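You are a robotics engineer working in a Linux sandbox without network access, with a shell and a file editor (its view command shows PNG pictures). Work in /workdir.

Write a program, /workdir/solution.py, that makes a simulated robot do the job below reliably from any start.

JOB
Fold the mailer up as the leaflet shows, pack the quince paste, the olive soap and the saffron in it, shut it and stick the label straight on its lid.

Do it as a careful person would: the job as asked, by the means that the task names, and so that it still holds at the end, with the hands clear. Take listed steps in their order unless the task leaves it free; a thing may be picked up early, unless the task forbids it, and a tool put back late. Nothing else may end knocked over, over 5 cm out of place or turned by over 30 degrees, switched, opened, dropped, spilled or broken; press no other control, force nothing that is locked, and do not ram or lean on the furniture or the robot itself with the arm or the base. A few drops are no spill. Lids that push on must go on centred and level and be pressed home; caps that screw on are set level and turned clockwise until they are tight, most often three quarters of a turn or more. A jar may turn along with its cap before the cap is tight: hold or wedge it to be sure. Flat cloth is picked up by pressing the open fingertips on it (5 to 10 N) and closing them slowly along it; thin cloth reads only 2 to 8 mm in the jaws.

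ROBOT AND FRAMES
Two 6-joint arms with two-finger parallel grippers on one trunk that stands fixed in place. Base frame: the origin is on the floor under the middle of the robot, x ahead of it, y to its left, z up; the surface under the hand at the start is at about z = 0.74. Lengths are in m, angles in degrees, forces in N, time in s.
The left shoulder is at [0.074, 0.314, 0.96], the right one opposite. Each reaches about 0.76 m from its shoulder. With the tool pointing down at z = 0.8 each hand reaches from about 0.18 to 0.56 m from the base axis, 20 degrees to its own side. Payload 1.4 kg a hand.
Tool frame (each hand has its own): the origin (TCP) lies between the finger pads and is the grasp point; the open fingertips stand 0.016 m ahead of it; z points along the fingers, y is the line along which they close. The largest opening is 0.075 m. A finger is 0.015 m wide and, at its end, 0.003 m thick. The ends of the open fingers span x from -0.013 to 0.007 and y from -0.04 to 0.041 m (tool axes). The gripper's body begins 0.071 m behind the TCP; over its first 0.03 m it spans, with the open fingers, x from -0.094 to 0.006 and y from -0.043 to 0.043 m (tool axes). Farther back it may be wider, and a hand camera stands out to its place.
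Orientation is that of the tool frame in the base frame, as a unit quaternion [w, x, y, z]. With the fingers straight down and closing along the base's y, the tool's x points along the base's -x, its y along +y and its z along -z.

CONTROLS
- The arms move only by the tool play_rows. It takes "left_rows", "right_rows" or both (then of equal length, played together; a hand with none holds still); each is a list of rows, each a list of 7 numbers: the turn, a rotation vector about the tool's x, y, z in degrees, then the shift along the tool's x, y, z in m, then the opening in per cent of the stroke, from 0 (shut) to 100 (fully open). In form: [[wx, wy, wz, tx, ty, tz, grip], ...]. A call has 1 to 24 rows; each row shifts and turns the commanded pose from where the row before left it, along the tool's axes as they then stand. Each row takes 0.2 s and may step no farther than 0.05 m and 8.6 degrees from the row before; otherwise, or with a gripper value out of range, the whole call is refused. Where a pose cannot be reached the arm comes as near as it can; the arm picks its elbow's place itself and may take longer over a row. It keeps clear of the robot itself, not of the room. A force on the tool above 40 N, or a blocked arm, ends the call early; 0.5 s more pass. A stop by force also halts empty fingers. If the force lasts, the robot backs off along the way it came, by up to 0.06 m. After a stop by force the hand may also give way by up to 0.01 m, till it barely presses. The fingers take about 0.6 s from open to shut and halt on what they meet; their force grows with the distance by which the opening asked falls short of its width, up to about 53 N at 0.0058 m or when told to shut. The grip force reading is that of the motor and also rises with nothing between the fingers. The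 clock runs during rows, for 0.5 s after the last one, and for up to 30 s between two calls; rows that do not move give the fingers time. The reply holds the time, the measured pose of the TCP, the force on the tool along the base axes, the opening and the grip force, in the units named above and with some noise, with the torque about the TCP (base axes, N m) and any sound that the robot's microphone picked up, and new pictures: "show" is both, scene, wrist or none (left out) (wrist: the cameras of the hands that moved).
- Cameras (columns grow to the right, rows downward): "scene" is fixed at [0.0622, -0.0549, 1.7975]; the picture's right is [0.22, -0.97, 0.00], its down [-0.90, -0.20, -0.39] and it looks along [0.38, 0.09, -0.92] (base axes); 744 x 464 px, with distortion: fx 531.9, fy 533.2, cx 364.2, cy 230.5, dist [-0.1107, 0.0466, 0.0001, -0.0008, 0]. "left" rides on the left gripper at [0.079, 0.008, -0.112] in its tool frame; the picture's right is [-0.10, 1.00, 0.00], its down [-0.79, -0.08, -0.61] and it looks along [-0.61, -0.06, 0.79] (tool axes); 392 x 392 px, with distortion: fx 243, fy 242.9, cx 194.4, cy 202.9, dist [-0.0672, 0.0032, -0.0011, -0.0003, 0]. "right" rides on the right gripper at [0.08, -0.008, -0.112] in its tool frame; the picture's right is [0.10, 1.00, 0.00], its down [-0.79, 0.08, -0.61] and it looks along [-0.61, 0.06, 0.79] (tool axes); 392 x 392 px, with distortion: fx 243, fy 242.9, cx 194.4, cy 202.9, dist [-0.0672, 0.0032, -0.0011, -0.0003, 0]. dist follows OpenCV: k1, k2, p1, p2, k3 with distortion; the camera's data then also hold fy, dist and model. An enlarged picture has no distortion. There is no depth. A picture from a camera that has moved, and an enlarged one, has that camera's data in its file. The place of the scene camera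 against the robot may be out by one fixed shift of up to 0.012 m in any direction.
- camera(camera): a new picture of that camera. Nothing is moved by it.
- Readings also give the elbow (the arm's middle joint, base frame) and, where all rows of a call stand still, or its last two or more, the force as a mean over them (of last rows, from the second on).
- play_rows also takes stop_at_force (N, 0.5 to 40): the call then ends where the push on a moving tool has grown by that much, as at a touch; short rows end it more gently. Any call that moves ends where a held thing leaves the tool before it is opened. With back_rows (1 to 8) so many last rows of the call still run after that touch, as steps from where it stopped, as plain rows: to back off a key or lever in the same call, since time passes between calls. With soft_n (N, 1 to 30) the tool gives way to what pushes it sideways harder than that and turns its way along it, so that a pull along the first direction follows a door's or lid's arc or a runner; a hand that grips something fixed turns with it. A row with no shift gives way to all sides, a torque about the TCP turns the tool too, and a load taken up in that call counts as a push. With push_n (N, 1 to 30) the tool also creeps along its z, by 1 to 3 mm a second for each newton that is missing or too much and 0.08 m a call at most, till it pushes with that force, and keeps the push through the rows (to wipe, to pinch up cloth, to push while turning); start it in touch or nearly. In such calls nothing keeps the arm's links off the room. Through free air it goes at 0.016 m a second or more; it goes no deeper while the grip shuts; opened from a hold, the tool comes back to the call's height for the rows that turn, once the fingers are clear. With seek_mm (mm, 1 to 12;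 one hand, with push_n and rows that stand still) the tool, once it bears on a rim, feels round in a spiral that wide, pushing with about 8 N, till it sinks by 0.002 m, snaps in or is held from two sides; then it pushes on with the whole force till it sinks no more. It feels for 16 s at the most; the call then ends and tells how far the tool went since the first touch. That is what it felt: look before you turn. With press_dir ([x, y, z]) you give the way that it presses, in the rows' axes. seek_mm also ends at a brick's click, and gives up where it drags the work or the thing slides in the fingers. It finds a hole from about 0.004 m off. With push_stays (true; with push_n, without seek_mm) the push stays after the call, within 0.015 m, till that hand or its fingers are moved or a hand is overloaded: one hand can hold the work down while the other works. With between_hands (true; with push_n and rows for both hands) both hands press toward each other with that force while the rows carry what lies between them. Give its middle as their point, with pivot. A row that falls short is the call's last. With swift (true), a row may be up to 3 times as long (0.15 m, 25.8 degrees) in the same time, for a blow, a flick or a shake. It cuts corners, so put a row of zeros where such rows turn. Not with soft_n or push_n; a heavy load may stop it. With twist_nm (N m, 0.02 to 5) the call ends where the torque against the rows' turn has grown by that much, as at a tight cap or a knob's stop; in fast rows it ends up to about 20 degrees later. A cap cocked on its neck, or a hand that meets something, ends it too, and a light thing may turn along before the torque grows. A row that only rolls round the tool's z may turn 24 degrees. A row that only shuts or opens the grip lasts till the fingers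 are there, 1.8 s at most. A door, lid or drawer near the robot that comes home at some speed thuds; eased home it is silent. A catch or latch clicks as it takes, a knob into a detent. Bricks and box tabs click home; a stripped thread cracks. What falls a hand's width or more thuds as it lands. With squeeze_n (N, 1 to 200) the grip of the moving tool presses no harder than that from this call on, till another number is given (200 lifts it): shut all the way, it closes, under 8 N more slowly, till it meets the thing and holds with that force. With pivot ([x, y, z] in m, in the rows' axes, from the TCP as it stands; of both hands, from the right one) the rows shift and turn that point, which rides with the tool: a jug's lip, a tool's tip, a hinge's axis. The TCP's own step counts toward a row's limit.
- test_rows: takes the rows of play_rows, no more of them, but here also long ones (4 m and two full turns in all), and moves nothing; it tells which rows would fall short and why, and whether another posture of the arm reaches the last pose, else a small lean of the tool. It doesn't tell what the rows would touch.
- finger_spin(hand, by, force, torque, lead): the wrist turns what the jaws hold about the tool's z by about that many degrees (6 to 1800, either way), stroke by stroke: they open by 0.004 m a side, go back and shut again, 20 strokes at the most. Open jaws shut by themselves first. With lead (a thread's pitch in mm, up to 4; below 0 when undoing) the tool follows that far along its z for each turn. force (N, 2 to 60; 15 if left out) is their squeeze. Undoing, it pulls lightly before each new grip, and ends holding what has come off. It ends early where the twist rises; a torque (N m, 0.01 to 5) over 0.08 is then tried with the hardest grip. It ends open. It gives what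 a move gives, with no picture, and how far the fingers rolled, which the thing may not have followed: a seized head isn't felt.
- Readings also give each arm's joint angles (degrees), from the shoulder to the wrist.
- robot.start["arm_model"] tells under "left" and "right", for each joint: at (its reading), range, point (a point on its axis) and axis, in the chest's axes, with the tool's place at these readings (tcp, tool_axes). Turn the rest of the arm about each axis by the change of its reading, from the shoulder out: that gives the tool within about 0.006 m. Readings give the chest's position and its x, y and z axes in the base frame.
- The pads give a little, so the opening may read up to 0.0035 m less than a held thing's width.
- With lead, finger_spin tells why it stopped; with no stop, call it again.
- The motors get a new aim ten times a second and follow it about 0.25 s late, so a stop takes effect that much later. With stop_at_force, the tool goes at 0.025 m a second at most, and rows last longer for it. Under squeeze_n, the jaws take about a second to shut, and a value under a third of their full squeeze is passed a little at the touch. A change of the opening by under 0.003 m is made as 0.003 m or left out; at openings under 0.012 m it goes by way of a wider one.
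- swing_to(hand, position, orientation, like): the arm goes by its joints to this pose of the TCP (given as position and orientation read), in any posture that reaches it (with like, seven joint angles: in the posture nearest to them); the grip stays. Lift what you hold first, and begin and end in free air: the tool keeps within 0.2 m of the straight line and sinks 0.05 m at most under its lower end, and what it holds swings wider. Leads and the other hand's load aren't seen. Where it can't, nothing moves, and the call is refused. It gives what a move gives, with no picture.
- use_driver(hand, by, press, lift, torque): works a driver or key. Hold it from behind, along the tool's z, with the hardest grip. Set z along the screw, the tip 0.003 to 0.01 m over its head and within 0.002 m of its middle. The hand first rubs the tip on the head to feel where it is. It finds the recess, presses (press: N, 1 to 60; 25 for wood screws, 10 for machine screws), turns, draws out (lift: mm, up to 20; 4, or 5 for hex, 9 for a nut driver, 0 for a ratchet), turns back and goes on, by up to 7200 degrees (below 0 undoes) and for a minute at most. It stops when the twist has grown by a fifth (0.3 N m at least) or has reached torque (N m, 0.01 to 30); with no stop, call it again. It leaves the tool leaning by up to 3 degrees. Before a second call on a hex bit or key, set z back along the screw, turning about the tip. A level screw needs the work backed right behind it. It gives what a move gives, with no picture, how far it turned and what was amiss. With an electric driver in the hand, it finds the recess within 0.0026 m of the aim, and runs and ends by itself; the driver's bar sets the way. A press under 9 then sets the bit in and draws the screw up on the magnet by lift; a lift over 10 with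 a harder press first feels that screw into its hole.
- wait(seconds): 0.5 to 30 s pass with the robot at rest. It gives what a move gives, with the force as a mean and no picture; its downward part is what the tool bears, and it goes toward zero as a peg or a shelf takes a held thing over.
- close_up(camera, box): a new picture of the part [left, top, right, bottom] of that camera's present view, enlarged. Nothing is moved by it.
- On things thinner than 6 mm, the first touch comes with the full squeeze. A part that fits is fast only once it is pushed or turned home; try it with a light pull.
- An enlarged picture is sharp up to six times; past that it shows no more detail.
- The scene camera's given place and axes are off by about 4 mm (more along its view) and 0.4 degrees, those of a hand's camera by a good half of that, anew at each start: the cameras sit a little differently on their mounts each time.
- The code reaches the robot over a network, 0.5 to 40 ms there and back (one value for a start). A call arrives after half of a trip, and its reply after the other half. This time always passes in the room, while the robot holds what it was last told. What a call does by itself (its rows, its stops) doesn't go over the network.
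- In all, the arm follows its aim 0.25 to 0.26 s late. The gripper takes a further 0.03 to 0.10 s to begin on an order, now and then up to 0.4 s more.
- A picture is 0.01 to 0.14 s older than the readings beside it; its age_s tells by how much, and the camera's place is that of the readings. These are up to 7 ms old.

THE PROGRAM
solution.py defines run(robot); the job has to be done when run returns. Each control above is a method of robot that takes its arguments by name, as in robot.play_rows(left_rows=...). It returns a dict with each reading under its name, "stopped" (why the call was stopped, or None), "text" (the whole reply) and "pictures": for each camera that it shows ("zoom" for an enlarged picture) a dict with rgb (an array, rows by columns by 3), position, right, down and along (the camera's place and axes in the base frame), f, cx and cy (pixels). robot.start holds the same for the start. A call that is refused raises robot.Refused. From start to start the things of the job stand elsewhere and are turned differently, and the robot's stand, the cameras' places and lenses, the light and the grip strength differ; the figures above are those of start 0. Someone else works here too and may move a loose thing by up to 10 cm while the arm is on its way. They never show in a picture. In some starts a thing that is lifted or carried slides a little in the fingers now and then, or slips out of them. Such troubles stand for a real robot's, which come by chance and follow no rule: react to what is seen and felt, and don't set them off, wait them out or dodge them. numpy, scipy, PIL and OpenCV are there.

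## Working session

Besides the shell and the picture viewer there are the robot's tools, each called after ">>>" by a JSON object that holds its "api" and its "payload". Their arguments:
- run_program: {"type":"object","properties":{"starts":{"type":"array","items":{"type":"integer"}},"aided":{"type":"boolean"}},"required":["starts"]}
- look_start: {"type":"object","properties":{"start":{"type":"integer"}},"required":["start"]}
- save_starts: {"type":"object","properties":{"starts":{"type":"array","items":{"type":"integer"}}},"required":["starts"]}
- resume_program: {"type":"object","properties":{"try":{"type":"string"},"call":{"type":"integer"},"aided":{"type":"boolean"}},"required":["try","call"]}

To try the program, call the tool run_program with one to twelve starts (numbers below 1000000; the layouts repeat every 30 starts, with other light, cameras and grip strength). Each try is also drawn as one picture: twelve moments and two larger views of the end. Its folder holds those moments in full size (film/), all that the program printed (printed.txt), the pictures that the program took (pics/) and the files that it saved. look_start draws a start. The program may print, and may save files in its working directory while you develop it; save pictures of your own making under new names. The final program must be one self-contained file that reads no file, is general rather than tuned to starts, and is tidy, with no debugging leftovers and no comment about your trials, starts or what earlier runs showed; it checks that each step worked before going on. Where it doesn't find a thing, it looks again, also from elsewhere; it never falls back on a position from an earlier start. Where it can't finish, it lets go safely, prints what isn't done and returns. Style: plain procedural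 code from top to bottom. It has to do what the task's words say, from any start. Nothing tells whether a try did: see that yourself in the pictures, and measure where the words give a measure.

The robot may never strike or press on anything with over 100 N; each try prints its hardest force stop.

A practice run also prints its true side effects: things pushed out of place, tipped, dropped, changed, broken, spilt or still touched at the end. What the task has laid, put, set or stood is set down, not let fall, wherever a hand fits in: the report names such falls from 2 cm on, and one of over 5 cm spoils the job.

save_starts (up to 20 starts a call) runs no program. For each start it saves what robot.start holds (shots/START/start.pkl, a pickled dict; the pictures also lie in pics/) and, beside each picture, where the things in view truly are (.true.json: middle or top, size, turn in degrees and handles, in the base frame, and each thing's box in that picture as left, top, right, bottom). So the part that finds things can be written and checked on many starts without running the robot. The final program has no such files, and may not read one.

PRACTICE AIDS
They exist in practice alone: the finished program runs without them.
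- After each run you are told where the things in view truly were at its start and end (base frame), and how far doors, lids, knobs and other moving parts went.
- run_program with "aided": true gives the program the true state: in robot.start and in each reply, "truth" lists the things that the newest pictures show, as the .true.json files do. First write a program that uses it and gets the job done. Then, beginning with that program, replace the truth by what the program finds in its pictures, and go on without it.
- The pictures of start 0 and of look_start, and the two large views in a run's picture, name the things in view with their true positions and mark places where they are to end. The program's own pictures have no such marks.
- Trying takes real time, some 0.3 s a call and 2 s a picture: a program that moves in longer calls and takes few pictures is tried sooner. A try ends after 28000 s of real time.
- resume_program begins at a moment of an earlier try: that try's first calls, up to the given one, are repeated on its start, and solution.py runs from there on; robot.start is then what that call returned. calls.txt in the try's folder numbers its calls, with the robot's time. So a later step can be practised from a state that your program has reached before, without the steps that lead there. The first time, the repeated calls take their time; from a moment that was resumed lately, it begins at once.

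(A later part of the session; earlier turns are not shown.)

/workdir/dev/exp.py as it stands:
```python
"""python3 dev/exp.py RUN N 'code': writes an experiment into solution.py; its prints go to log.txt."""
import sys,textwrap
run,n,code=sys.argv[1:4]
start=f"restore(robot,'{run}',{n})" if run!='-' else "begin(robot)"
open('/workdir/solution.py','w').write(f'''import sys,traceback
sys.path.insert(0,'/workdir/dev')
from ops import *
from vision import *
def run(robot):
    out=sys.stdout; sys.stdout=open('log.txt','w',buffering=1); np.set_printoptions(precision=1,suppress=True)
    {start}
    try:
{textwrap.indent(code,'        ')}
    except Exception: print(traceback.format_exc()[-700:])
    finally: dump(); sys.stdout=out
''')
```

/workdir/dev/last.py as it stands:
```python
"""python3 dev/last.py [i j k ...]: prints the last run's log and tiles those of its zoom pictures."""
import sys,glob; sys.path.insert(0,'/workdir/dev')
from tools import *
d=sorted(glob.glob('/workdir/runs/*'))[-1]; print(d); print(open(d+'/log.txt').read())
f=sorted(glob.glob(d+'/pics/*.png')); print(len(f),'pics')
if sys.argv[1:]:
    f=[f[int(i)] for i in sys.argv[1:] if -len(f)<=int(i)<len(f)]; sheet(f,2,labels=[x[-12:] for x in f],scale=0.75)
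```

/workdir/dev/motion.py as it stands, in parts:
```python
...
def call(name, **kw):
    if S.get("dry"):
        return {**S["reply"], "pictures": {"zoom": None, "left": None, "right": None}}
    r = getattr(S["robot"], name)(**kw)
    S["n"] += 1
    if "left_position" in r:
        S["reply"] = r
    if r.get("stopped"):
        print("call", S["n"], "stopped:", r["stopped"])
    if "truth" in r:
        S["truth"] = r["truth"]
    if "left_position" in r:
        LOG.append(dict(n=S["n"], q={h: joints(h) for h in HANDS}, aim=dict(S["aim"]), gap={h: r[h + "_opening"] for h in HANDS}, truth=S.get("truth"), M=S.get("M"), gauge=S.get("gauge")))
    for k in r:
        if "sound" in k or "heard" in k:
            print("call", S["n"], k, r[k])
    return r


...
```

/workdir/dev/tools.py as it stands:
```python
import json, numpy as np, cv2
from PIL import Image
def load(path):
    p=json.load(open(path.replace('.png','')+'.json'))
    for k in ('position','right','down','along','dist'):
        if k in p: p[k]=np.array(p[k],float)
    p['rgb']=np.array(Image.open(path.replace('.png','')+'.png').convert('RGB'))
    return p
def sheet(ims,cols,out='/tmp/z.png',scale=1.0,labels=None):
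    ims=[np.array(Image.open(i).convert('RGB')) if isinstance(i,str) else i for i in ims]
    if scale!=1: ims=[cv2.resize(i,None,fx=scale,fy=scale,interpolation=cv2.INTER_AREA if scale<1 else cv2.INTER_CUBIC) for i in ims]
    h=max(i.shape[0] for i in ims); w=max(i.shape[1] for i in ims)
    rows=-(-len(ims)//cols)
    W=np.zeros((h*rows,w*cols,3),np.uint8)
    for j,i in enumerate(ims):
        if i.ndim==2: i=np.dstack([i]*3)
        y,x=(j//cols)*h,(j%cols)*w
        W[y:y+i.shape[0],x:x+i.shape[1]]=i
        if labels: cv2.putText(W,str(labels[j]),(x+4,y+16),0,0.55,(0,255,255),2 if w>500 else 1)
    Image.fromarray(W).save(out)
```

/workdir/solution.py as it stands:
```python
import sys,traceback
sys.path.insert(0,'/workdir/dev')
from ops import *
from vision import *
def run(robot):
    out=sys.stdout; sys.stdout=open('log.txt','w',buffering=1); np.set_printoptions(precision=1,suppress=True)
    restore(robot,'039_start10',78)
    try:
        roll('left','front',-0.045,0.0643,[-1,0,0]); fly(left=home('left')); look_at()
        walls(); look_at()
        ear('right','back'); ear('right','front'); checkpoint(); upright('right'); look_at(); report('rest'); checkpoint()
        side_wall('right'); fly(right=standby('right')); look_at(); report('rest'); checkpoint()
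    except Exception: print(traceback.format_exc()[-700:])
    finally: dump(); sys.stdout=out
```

```bash
cd /workdir; python3 dev/last.py -5 -1 | tail -n +14 | sed 's/ bearL:-[0-9]*//; s/ fearL:-[0-9]*//'
```

```text
102 press |r p[-35, -31, 8] e[0, -1, 4] F[1, -2, 14] |M [403, 90, 741] -1 t0 back:49 front:33 tuck:24
103 back |l p[17, 16, 37] e[-3, -1, -4] F[-1, 3, 4] |r p[-35, -31, 8] e[0, -1, 4] F[1, -2, 14] |M [403, 90, 741] -1 t0 back:134 front:33
104 back |l p[18, 9, 30] e[-2, 2, -1] F[-2, 13, 15] |r p[-35, -32, 7] e[0, -2, 3] F[-3, -4, 7] |M [403, 90, 741] -1 t0 back:146 bearR:-25 front:34 lid:-12
105 more |l p[18, 8, 28] e[-2, 3, 0] F[0, 14, 19] |r p[-34, -31, 7] e[0, -2, 3] F[-3, -4, 7] |M [403, 90, 741] -1 t0 back:150 bearR:-37 front:34 lid:-17
106 more |l p[17, 4, 21] e[-3, 0, -7] F[3, 13, 17] |r p[-34, -31, 8] e[0, -1, 4] F[-2, -5, 7] |M [403, 90, 741] -2 t0 back:159 bearR:-71 front:34 lid:-31
108 held |l p[16, 12, 20] e[-3, -1, -8] F[2, 12, 17] |M [403, 90, 741] -2 t0 back:160 bearR:-74 front:34 lid:-32
113 rest |M [403, 90, 741] -2 t0 back:93 front:34 lid:-14 tuck:19
checkpoint 113
116 press |l p[-35, 25, 3] e[-5, 4, 0] F[2, -1, 26] |M [403, 90, 741] -2 t0 back:91 bearR:-40 front:34 lid:-14
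118 under front |r p[51, -105, 21] e[1, -1, 0] F[0, -1, 0] |M [403, 90, 741] -2 t0 back:91 front:34 lid:-14
119 front |l p[-35, 25, 3] e[-5, 4, -1] F[1, 0, 26] |r p[48, -69, 55] e[-2, 8, 6] F[-5, -5, 0] |M [403, 90, 741] -2 t0 back:91 front:77 lid:-14
120 front |l p[-35, 25, 3] e[-5, 4, -1] F[2, 0, 27] |r p[48, -15, 44] e[-2, 4, 4] F[1, -2, 5] |M [403, 90, 741] -2 t0 back:91 bearR:-40 front:131 lid:-14
121 front |l p[-31, 21, 5] e[-1, 0, 1] F[-1, 3, 8] |r p[47, -2, 34] e[-3, 7, 3] F[-1, -7, 16] |M [403, 90, 741] -2 t0 back:91 bearR:-40 fearR:-29 front:148 lid:-14
123 held |r p[44, 1, 25] e[-6, 11, -6] F[0, -2, 12] |M [403, 90, 741] -2 t0 back:91 bearR:-40 fearR:-70 front:159 lid:-14
128 rest |M [404, 90, 741] -2 t0 back:91 front:89 lid:-14 tuck:19
  gap 0.0023
132 moved |l p[-43, -55, 36] e[2, 1, 0] F[1, 3, 7] |M [408, 148, 742] -98 t0 back:90 fearR:-34 front:86 lid:-14
136 rest |M [408, 148, 741] -98 t0 back:90 fearR:-34 front:86 lid:-14 tuck:19
  gap 0.0021
140 moved |l p[-53, -58, 34] e[2, -2, -2] F[1, -1, 11] |M [406, 149, 742] -98 t0 back:89 fearR:-34 front:86 lid:-14
checkpoint 140
144 bearR |l p[-53, -56, 34] e[1, -2, -2] F[1, -1, 9] |r p[132, 52, 17] e[1, -8, -1] F[-2, 6, -3] |M [406, 148, 742] -98 t0 bearR:15 fearR:-34 front:86
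145 bearR |l p[-53, -56, 33] e[1, -2, -2] F[1, -3, 11] |r p[102, 8, 21] e[-6, -9, 3] F[1, 0, 1] |M [406, 149, 742] -98 t0 bearR:77 fearR:-34 front:86
146 bearR |l p[-53, -56, 33] e[1, -2, -2] F[1, -2, 11] |r p[54, 39, 27] e[-1, 9, 8] F[3, -2, 2] |M [406, 149, 742] -98 t0 back:81 bearR:158 fearR:-34 front:86 lid:-14
148 held |r p[54, 40, 27] e[-2, 9, 9] F[3, -2, 1] |M [406, 149, 742] -98 t0 back:81 bearR:159 fearR:-34 front:86 lid:-14
153 fearR |l p[-53, -56, 34] e[1, -2, -2] F[0, -1, 10] |r p[126, -62, 36] e[-2, 7, 4] F[2, -3, 0] |M [406, 149, 742] -98 t0 back:81 bearR:89 fearR:10 front:86
154 fearR |l p[-53, -56, 34] e[1, -2, -2] F[1, -1, 10] |r p[101, -26, 39] e[-7, -3, 3] F[4, -3, 0] |M [406, 149, 742] -98 t0 bearR:89 fearR:81 front:86
155 fearR |l p[-53, -56, 34] e[1, -2, -2] F[0, -2, 10] |r p[60, -37, 37] e[0, -3, 2] F[6, -1, 3] |M [406, 149, 742] -98 t0 back:81 bearR:89 fearR:156 front:86
157 held |r p[60, -37, 37] e[0, -3, 2] F[5, 0, 2] |M [406, 149, 742] -98 t0 back:81 bearR:89 fearR:156 front:86
checkpoint 159
161 upright |r p[129, 50, 129] e[2, 9, 6] F[0, 5, 0] |M [406, 149, 744] -98 t3 back:92 bearR:89 fearR:88 front:89 wingR:10
162 left it |r p[164, 88, 140] e[2, 0, 0] F[-2, 6, 0] |M [406, 149, 742] -98 t0 back:92 fearR:88 front:86 lid:-11
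163 rest |M [406, 149, 742] -98 t0 back:92 fearR:88 front:86 lid:-11
checkpoint 163
165 lifted |l p[-65, -53, 48] e[2, 4, 3] F[2, -1, 9] |r p[241, -22, 46] e[1, 0, 0] F[-2, 2, -3] |M [409, 153, 768] -99 t13 back:92 front:86 outerL:9 topL:2
167 under |l p[-56, -55, 34] e[-1, 2, -2] F[-7, 1, 13] |r p[190, -9, 57] e[3, 0, 2] F[3, -1, -3] |M [409, 153, 741] -98 t0 back:92 bearR:89 fearR:88 front:86 innerR:10 outerR:25 topR:10
  follow err [ 2.8 -0.1] 0.2
168 side |l p[-54, -56, 34] e[1, 1, -2] F[-4, -4, 10] |r p[87, -8, 110] e[-2, 0, 2] F[3, 1, 0] |M [409, 153, 742] -97 t0 bearR:89 fearR:89 front:86 innerR:6 outerR:88 topR:7
169 opened |l p[-54, -56, 34] e[1, 1, -2] F[-8, 2, 15] |r p[73, -5, 82] e[-3, -1, 1] F[7, -3, 2] |M [409, 153, 742] -97 t0 bearR:90 fearR:90 front:86 innerR:14 lid:-12 outerR:90 topR:35
170 rolling |l p[-54, -56, 34] e[1, 1, -2] F[-8, 1, 15] |r p[66, -8, 73] e[-5, 0, 8] F[8, -2, 4] |M [409, 153, 742] -97 t0 bearR:90 fearR:90 front:86 innerR:13 lid:-12 outerR:90 topR:52
171 rolling |l p[-55, -57, 34] e[0, 0, -2] F[-8, 1, 15] |r p[64, -8, 56] e[-5, 0, 6] F[5, -2, 3] |M [409, 153, 742] -97 t0 back:92 bearR:90 fearR:90 front:86 innerR:25 outerR:90 topR:67
172 rolling |l p[-55, -57, 34] e[0, 0, -2] F[-7, 1, 17] |r p[67, -7, 42] e[-5, 1, 4] F[7, -3, 2] |M [409, 153, 742] -97 t0 back:91 bearR:90 fearR:90 front:86 innerR:51 outerR:90 topR:68
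173 rolling |l p[-54, -57, 34] e[1, 0, -2] F[-7, 1, 15] |r p[75, -7, 30] e[-4, 1, 3] F[5, -2, 3] |M [409, 153, 742] -97 t0 back:91 bearR:89 fearR:89 front:86 innerR:75 outerR:88 topR:75
checkpoint 174
175 rolling |l p[-52, -56, 34] e[1, 0, -2] F[0, 0, 14] |r p[83, -8, 24] e[-3, 0, 3] F[5, -3, 3] |M [409, 153, 742] -97 t0 back:91 bearR:89 fearR:89 front:86 innerR:85 outerR:89 topR:82
177 squeezed |l p[-52, -56, 34] e[1, 0, -2] F[0, 0, 14] |r p[89, -6, 26] e[-1, 2, 2] F[-6, 4, 0] |M [409, 153, 742] -97 t0 back:91 bearR:90 fearR:90 front:86 innerR:111 outerR:90 topR:69
  gap 0.0086 
178 open |r p[87, -6, 26] e[-2, 2, 2] F[0, 0, -1] |M [409, 153, 742] -97 t0 back:91 bearR:89 fearR:89 front:86 innerR:90 outerR:88 topR:66
181 rest |M [409, 153, 742] -97 t0 back:91 fearR:88 front:86 lid:-12
checkpoint 181

15 pics
```

View /tmp/z.png

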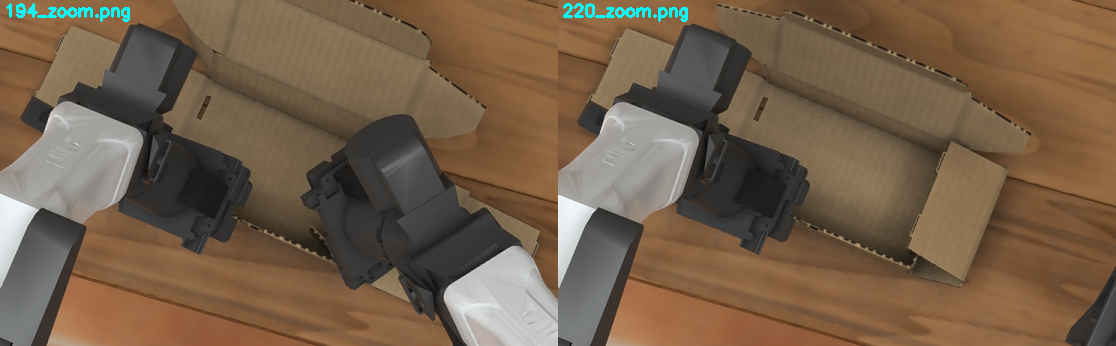

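```bash
cd /workdir; python3 dev/exp.py 044_start10 174 "def tip(x,z,F=0): return S['M']@frame(leaning(1,0,-26,270),[x,-0.008,z]),np.array([0,0,-F])
H=S['M']@S['held'][2]
go(right=tip(0.085,0.03,3),left=(H,-12*UP),grip={'right':0},squeeze_n=5,hold=3); report('5N','right')
go(right=[tip(0.089,0.028,8),tip(0.089,0.022,8)],step=0.003,hold=2); report('5N down','right')
r=go(right=tip(0.089,0.022,8),squeeze_n=12,hold=3); report('12N','right'); print(r['right_opening'],r['right_grasp_force'])
r=go(right=[tip(0.089,0.02,16),tip(0.089,0.016,16)],step=0.003,hold=3); report('12N down','right'); print(r['right_opening'],r['right_grasp_force'],r['text'][:150])
r=go(right=[tip(0.089,0.014,24),tip(0.089,0.012,24)],squeeze_n=22,step=0.003,hold=3); report('22N down','right'); print(r['right_opening'],r['right_grasp_force'],r['text'][:150])
r=go(right=tip(0.089,0.02,0),grip={'right':50},squeeze_n=200,hold=2); report('open','right')
go(right=tip(0.089,0.1,0),step=0.025); fly(right=standby('right')); look_at(); report('rest'); checkpoint()"
```

```text
(no output)
```

>>> {"api": "resume_program", "payload": {"try": "044_start10", "call": 174, "aided": true}}

```text
start 10: the program ran to its end; ended at 343 s after 9 calls; force stops 0; side effects: parcel front is still touched; picture: runs/045_start10/film.png
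truly, at the start (base frame, m): mailer middle [0.517, 0.128, 0.741], turned 13.0 degrees; quince paste middle [0.433, 0.536, 0.749], turned 103.0 degrees; mailer inside top [0.516, 0.132, 0.743], turned 13.0 degrees; olive soap middle [0.586, 0.528, 0.749], turned -175.0 degrees; saffron middle [0.407, -0.254, 0.748], turned -112.0 degrees; label middle [0.505, -0.18, 0.815], turned -90.0 degrees; mailer left inner wall middle [0.325, 0.085, 0.741], turned to 0.0 degrees (shut 90.0, open 0.0); mailer left wall top middle [0.359, 0.092, 0.741], turned to 0.0 degrees (shut 90.0, open 0.0); mailer left lid wing middle [0.376, 0.272, 0.741], turned to 0.0 degrees (shut 90.0, open 0.0); mailer left front ear middle [0.425, 0.02, 0.741], turned to -0.0 degrees (shut 90.0, open 0.0); mailer left back ear middle [0.387, 0.186, 0.741], turned to 0.0 degrees (shut 90.0, open 0.0); mailer left outer wall middle [0.394, 0.1, 0.741], turned to -0.0 degrees (shut 90.0, open 0.0); mailer lid middle [0.479, 0.295, 0.741], turned to -0.0 degrees (shut 90.0, open 0.0); mailer tuck flap middle [0.462, 0.374, 0.741], turned to -0.0 degrees (shut 90.0, open 0.0); mailer back wall middle [0.498, 0.212, 0.741], turned to -0.0 degrees (shut 90.0, open 0.0); mailer front wall middle [0.536, 0.044, 0.741], turned to 0.0 degrees (shut 90.0, open 0.0)
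truly, at the end (base frame, m): mailer middle [0.408, 0.154, 0.742], turned -97.0 degrees; quince paste middle [0.433, 0.536, 0.749], turned 103.0 degrees; mailer inside top [0.412, 0.153, 0.743], turned -97.0 degrees; olive soap middle [0.586, 0.528, 0.749], turned -175.0 degrees; saffron middle [0.407, -0.254, 0.748], turned -112.0 degrees; label middle [0.505, -0.18, 0.815], turned -90.0 degrees; mailer left front ear middle [0.353, 0.272, 0.771], turned to -34.2 degrees (shut 90.0, open 0.0); mailer front wall middle [0.352, 0.161, 0.774], turned to 85.2 degrees (shut 90.0, open 0.0); mailer left outer wall middle [0.425, 0.279, 0.742], turned to 0.6 degrees (shut 90.0, open 0.0); mailer left wall top middle [0.429, 0.314, 0.742], turned to 1.2 degrees (shut 90.0, open 0.0); mailer back wall middle [0.461, 0.147, 0.774], turned to 91.1 degrees (shut 90.0, open 0.0); mailer left back ear middle [0.491, 0.252, 0.773], turned to -39.8 degrees (shut 90.0, open 0.0); mailer left lid wing middle [0.484, 0.251, 0.858], turned to 0.1 degrees (shut 90.0, open 0.0); mailer lid middle [0.471, 0.146, 0.858], turned to -12.0 degrees (shut 90.0, open 0.0); mailer right front ear middle [0.364, 0.069, 0.774], turned to 89.5 degrees (shut 90.0, open 0.0); mailer left inner wall middle [0.434, 0.349, 0.744], turned to 1.3 degrees (shut 90.0, open 0.0)
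truly, parts that move: mailer left inner wall turns from 90 (shut) to 0 (open) degrees: 0 at the start, 0 to 1.3 on the way, 1.3 at the end; mailer left wall top turns from 90 (shut) to 0 (open) degrees: 0 at the start, 0 to 2.4 on the way, 1.2 at the end; mailer left lid wing turns from 90 (shut) to 0 (open) degrees: 0 at the start, 0 to 0.1 on the way, 0.1 at the end; mailer left front ear turns from 90 (shut) to 0 (open) degrees: -0 at the start, -69.7 to -0 on the way, -34.2 at the end; mailer left back ear turns from 90 (shut) to 0 (open) degrees: 0 at the start, -73.7 to 0.1 on the way, -39.8 at the end; mailer left outer wall turns from 90 (shut) to 0 (open) degrees: -0 at the start, -0 to 9.3 on the way, 0.6 at the end; mailer lid turns from 90 (shut) to 0 (open) degrees: -0 at the start, -32.1 to 13.4 on the way, -12 at the end; mailer tuck flap turns from 90 (shut) to 0 (open) degrees: -0 at the start, -0 to 33.9 on the way, 19.2 at the end
```

```bash
cd /workdir; python3 dev/last.py -1 | sed 's/ bearL:-[0-9]*//; s/ fearL:-[0-9]*//'
```

```text
/workdir/runs/045_start10
175 5N |r p[84, -9, 25] e[-1, -1, -5] F[3, -3, 3] |M [409, 153, 742] -97 t0 back:91 bearR:90 fearR:90 front:86 innerR:92 outerR:90 topR:77
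176 5N down |r p[85, -8, 18] e[-4, 0, -4] F[-2, 0, 6] |M [409, 153, 741] -97 t0 back:91 bearR:90 fearR:89 front:85 innerR:95 outerR:89 topR:76
177 12N |r p[89, -10, 11] e[0, -2, -11] F[-1, 1, 7] |M [409, 153, 741] -97 t0 back:91 bearR:90 fearR:90 front:85 innerR:108 outerR:90 topR:72
0.0086 31.0
178 12N down |r p[88, -10, 12] e[-1, -2, -4] F[-1, -1, 17] |M [409, 153, 741] -97 t0 back:91 bearR:90 fearR:90 front:85 innerR:108 outerR:90 topR:72
0.0086 31.1 time_s: 337.4
left_position: [0.361, 0.2222, 0.7809]
left_orientation: [0.172, 0.739, 0.621, -0.195]
left_ft_force: [3.5, -0.9, 8.0]
left_mean force: 
179 22N down |r p[89, -10, 11] e[0, -2, -1] F[-2, -1, 22] |M [409, 153, 741] -97 t0 back:91 bearR:90 fearR:90 front:85 innerR:108 outerR:90 topR:72
0.0086 31.5 time_s: 339.1
left_position: [0.361, 0.2223, 0.7808]
left_orientation: [0.172, 0.739, 0.622, -0.195]
left_ft_force: [1.8, -0.4, 6.8]
left_mean force: 
180 open |r p[90, -6, 16] e[1, 2, -4] F[0, -1, -2] |M [409, 153, 742] -97 t0 back:91 bearR:90 fearR:90 front:85 innerR:107 outerR:90 topR:72
183 rest |M [408, 154, 742] -97 t0 back:91 fearR:90 front:85 lid:-12
checkpoint 183

2 pics
```

View /tmp/z.png

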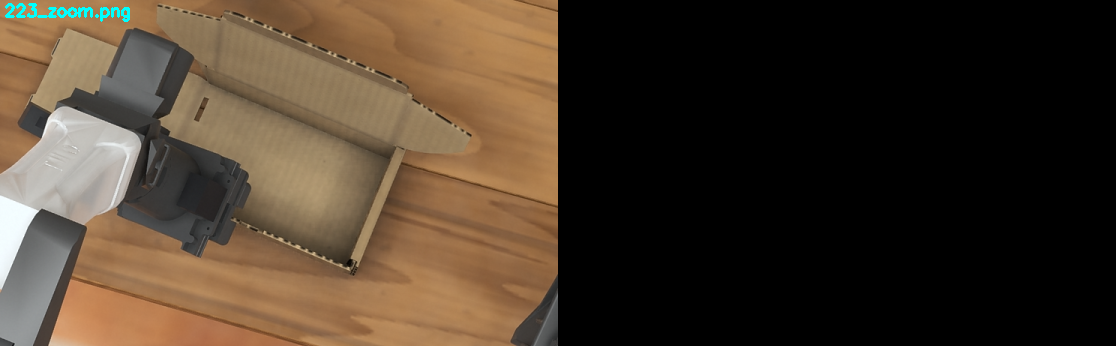

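```bash
cd /workdir; python3 - <<'E'
import pickle
L=pickle.load(open('runs/045_start10/log.pkl','rb'))
for l in L: print(l['n'],round(l['gap']['right'],4),[(t['name'][7:],t['now']) for t in l['truth'] if 'now' in t and 'right' in t['name'] and 'wall' in t['name']])
print([t['name'] for t in L[-1]['truth']])
E
grep -i -n "click\|sound\|heard" runs/045_start10/*.txt | head; tail -10 runs/045_start10/calls.txt
```

```text
175 0.0177 [('right inner wall', 92.5), ('right outer wall', 89.9), ('right wall top', 76.7)]
176 0.0174 [('right inner wall', 95.2), ('right outer wall', 89.3), ('right wall top', 75.7)]
177 0.0086 [('right outer wall', 89.9), ('right inner wall', 107.8), ('right wall top', 72.3)]
178 0.0086 [('right outer wall', 89.9), ('right inner wall', 107.8), ('right wall top', 72.4)]
179 0.0086 [('right outer wall', 89.9), ('right inner wall', 107.7), ('right wall top', 72.5)]
180 0.0377 [('right outer wall', 89.8), ('right inner wall', 107.0), ('right wall top', 72.1)]
181 0.0377 [('right wall top', 72.1), ('right inner wall', 107.0), ('right outer wall', 89.8)]
182 0.0377 []
['mailer', 'quince paste', 'mailer inside', 'olive soap', 'saffron', 'label', 'mailer left front ear', 'mailer front wall', 'mailer left outer wall', 'mailer left wall top', 'mailer back wall', 'mailer left back ear', 'mailer left lid wing', 'mailer lid', 'mailer right front ear', 'mailer left inner wall']
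174 330.7 s close_up
175 332.3 s play_rows
176 334.2 s play_rows
177 335.5 s play_rows
178 337.4 s play_rows
179 339.1 s play_rows
180 340.6 s play_rows
181 341.9 s play_rows
182 343.4 s play_rows
183 343.4 s close_up
```

```bash
cd /workdir
python3 - <<'E'
s=open('dev/motion.py').read()
s=s.replace('''        if "sound" in k or "heard" in k:
            print("call", S["n"], k, r[k])''','''        if k == "text":
            for line in r[k].splitlines():
                if any(w in line.lower() for w in ("sound", "heard", "click", "thud", "crack", "microph")): print("call", S["n"], "HEARD", line[:120])''')
open('dev/motion.py','w').write(s)
E
python3 dev/exp.py 045_start10 183 "follow()
def tip(x,z,F=0): return S['M']@frame(leaning(1,15,-22,0),[x,0.0,z]),np.array([0,0,-F])
look_at((0.09,0,0.06),0.06); report('before')
fly(right=tip(0.087,0.1)[0],grip={'right':0})
go(right=[tip(0.086,0.075),tip(0.086,0.069,4)],hold=2); report('4N','right')
for F in (8,14,22):
    r=go(right=tip(0.086,0.067,F),hold=3); report(str(F),'right')
print(list(r))
go(right=[tip(0.086,0.07),tip(0.086,0.1)],step=0.02); report('off','right'); fly(right=standby('right')); look_at((0.09,0,0.06),0.06); report('rest'); checkpoint()"
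```

```text
(no output)
```

>>> {"api": "resume_program", "payload": {"try": "045_start10", "call": 183, "aided": true}}

```text
start 10: the program ran to its end; ended at 358 s after 9 calls; force stops 0; side effects: parcel front is still touched; picture: runs/046_start10/film.png
truly, at the start (base frame, m): mailer middle [0.517, 0.128, 0.741], turned 13.0 degrees; quince paste middle [0.433, 0.536, 0.749], turned 103.0 degrees; mailer inside top [0.516, 0.132, 0.743], turned 13.0 degrees; olive soap middle [0.586, 0.528, 0.749], turned -175.0 degrees; saffron middle [0.407, -0.254, 0.748], turned -112.0 degrees; label middle [0.505, -0.18, 0.815], turned -90.0 degrees; mailer left inner wall middle [0.325, 0.085, 0.741], turned to 0.0 degrees (shut 90.0, open 0.0); mailer left wall top middle [0.359, 0.092, 0.741], turned to 0.0 degrees (shut 90.0, open 0.0); mailer left lid wing middle [0.376, 0.272, 0.741], turned to 0.0 degrees (shut 90.0, open 0.0); mailer left front ear middle [0.425, 0.02, 0.741], turned to -0.0 degrees (shut 90.0, open 0.0); mailer left back ear middle [0.387, 0.186, 0.741], turned to 0.0 degrees (shut 90.0, open 0.0); mailer left outer wall middle [0.394, 0.1, 0.741], turned to -0.0 degrees (shut 90.0, open 0.0); mailer lid middle [0.479, 0.295, 0.741], turned to -0.0 degrees (shut 90.0, open 0.0); mailer tuck flap middle [0.462, 0.374, 0.741], turned to -0.0 degrees (shut 90.0, open 0.0); mailer back wall middle [0.498, 0.212, 0.741], turned to -0.0 degrees (shut 90.0, open 0.0); mailer front wall middle [0.536, 0.044, 0.741], turned to 0.0 degrees (shut 90.0, open 0.0)
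truly, at the end (base frame, m): mailer middle [0.408, 0.154, 0.743], turned -97.0 degrees; quince paste middle [0.433, 0.536, 0.749], turned 103.0 degrees; mailer inside top [0.412, 0.154, 0.745], turned -97.0 degrees; olive soap middle [0.586, 0.528, 0.749], turned -175.0 degrees; saffron middle [0.407, -0.254, 0.748], turned -112.0 degrees; label middle [0.505, -0.18, 0.815], turned -90.0 degrees; mailer left front ear middle [0.353, 0.272, 0.771], turned to -34.2 degrees (shut 90.0, open 0.0); mailer front wall middle [0.352, 0.162, 0.774], turned to 87.0 degrees (shut 90.0, open 0.0); mailer left outer wall middle [0.424, 0.279, 0.743], turned to 0.6 degrees (shut 90.0, open 0.0); mailer left wall top middle [0.429, 0.315, 0.744], turned to 1.2 degrees (shut 90.0, open 0.0); mailer back wall middle [0.46, 0.147, 0.777], turned to 91.1 degrees (shut 90.0, open 0.0); mailer left back ear middle [0.489, 0.253, 0.776], turned to -39.8 degrees (shut 90.0, open 0.0); mailer left lid wing middle [0.48, 0.252, 0.861], turned to 0.1 degrees (shut 90.0, open 0.0); mailer left inner wall middle [0.433, 0.35, 0.746], turned to 1.3 degrees (shut 90.0, open 0.0); mailer lid middle [0.467, 0.147, 0.861], turned to -12.0 degrees (shut 90.0, open 0.0); mailer right front ear middle [0.364, 0.069, 0.774], turned to 89.5 degrees (shut 90.0, open 0.0)
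truly, parts that move: mailer left inner wall turns from 90 (shut) to 0 (open) degrees: 0 at the start, 0 to 1.3 on the way, 1.3 at the end; mailer left wall top turns from 90 (shut) to 0 (open) degrees: 0 at the start, 0 to 1.2 on the way, 1.2 at the end; mailer left lid wing turns from 90 (shut) to 0 (open) degrees: 0 at the start, 0 to 0.1 on the way, 0.1 at the end; mailer left front ear turns from 90 (shut) to 0 (open) degrees: -0 at the start, -34.2 to -0 on the way, -34.2 at the end; mailer left back ear turns from 90 (shut) to 0 (open) degrees: 0 at the start, -39.8 to 0 on the way, -39.8 at the end; mailer left outer wall turns from 90 (shut) to 0 (open) degrees: -0 at the start, -0 to 0.7 on the way, 0.6 at the end; mailer lid turns from 90 (shut) to 0 (open) degrees: -0 at the start, -12 to -0 on the way, -12 at the end; mailer tuck flap turns from 90 (shut) to 0 (open) degrees: -0 at the start, -0 to -0 on the way, -0 at the end
```

```bash
cd /workdir; python3 dev/last.py -2 -1 | sed 's/ bearL:-[0-9]*//; s/ fearL:-[0-9]*//'
```

```text
/workdir/runs/046_start10
  follow err [0.9 1.3] -0.1
184 before |M [408, 154, 742] -97 t0 back:91 fearR:90 front:85 innerR:107 lid:-12
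186 4N |r p[91, -4, 68] e[5, -4, -1] F[2, -1, 5] |M [408, 154, 741] -97 t0 back:91 bearR:90 fearR:90 front:85 innerR:103 outerR:90 topR:76
187 8 |r p[90, -4, 68] e[4, -4, 1] F[2, -1, 12] |M [408, 154, 741] -97 t0 back:91 bearR:90 fearR:90 front:85 innerR:100 outerR:90 topR:79
call 188 HEARD heard: click, click
188 14 |r p[91, -3, 69] e[5, -3, 2] F[1, -1, 17] |M [408, 154, 741] -97 t0 back:91 bearR:90 fearR:90 front:86 innerR:100 outerR:90 topR:80
189 22 |r p[91, -3, 70] e[5, -3, 2] F[0, 0, 19] |M [408, 154, 741] -97 t0 back:91 bearR:90 fearR:90 front:86 innerR:100 outerR:90 topR:80
['stopped', 'text', 'time_s', 'left_position', 'left_orientation', 'left_ft_force', 'left_mean force', 'left_ft_torque', 'left_opening', 'left_grasp_force', 'left_joint angles', 'left_elbow', 'right_position', 'right_orientation', 'right_ft_force', 'right_mean force', 'right_ft_torque', 'right_opening', 'right_grasp_force', 'right_joint angles', 'right_elbow', "right joints allow a turn about the tool's z of", 'chest position', 'chest axes', 'truth', 'pictures']
190 off |r p[89, 0, 102] e[3, 0, 2] F[1, -1, -1] |M [408, 154, 743] -97 t2 bearR:90 fearR:90 front:87 innerR:100 lid:-12 outerR:90 topR:80
192 rest |M [408, 154, 743] -97 t2 back:91 fearR:90 front:87 innerR:100 lid:-12
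checkpoint 192

3 pics
```

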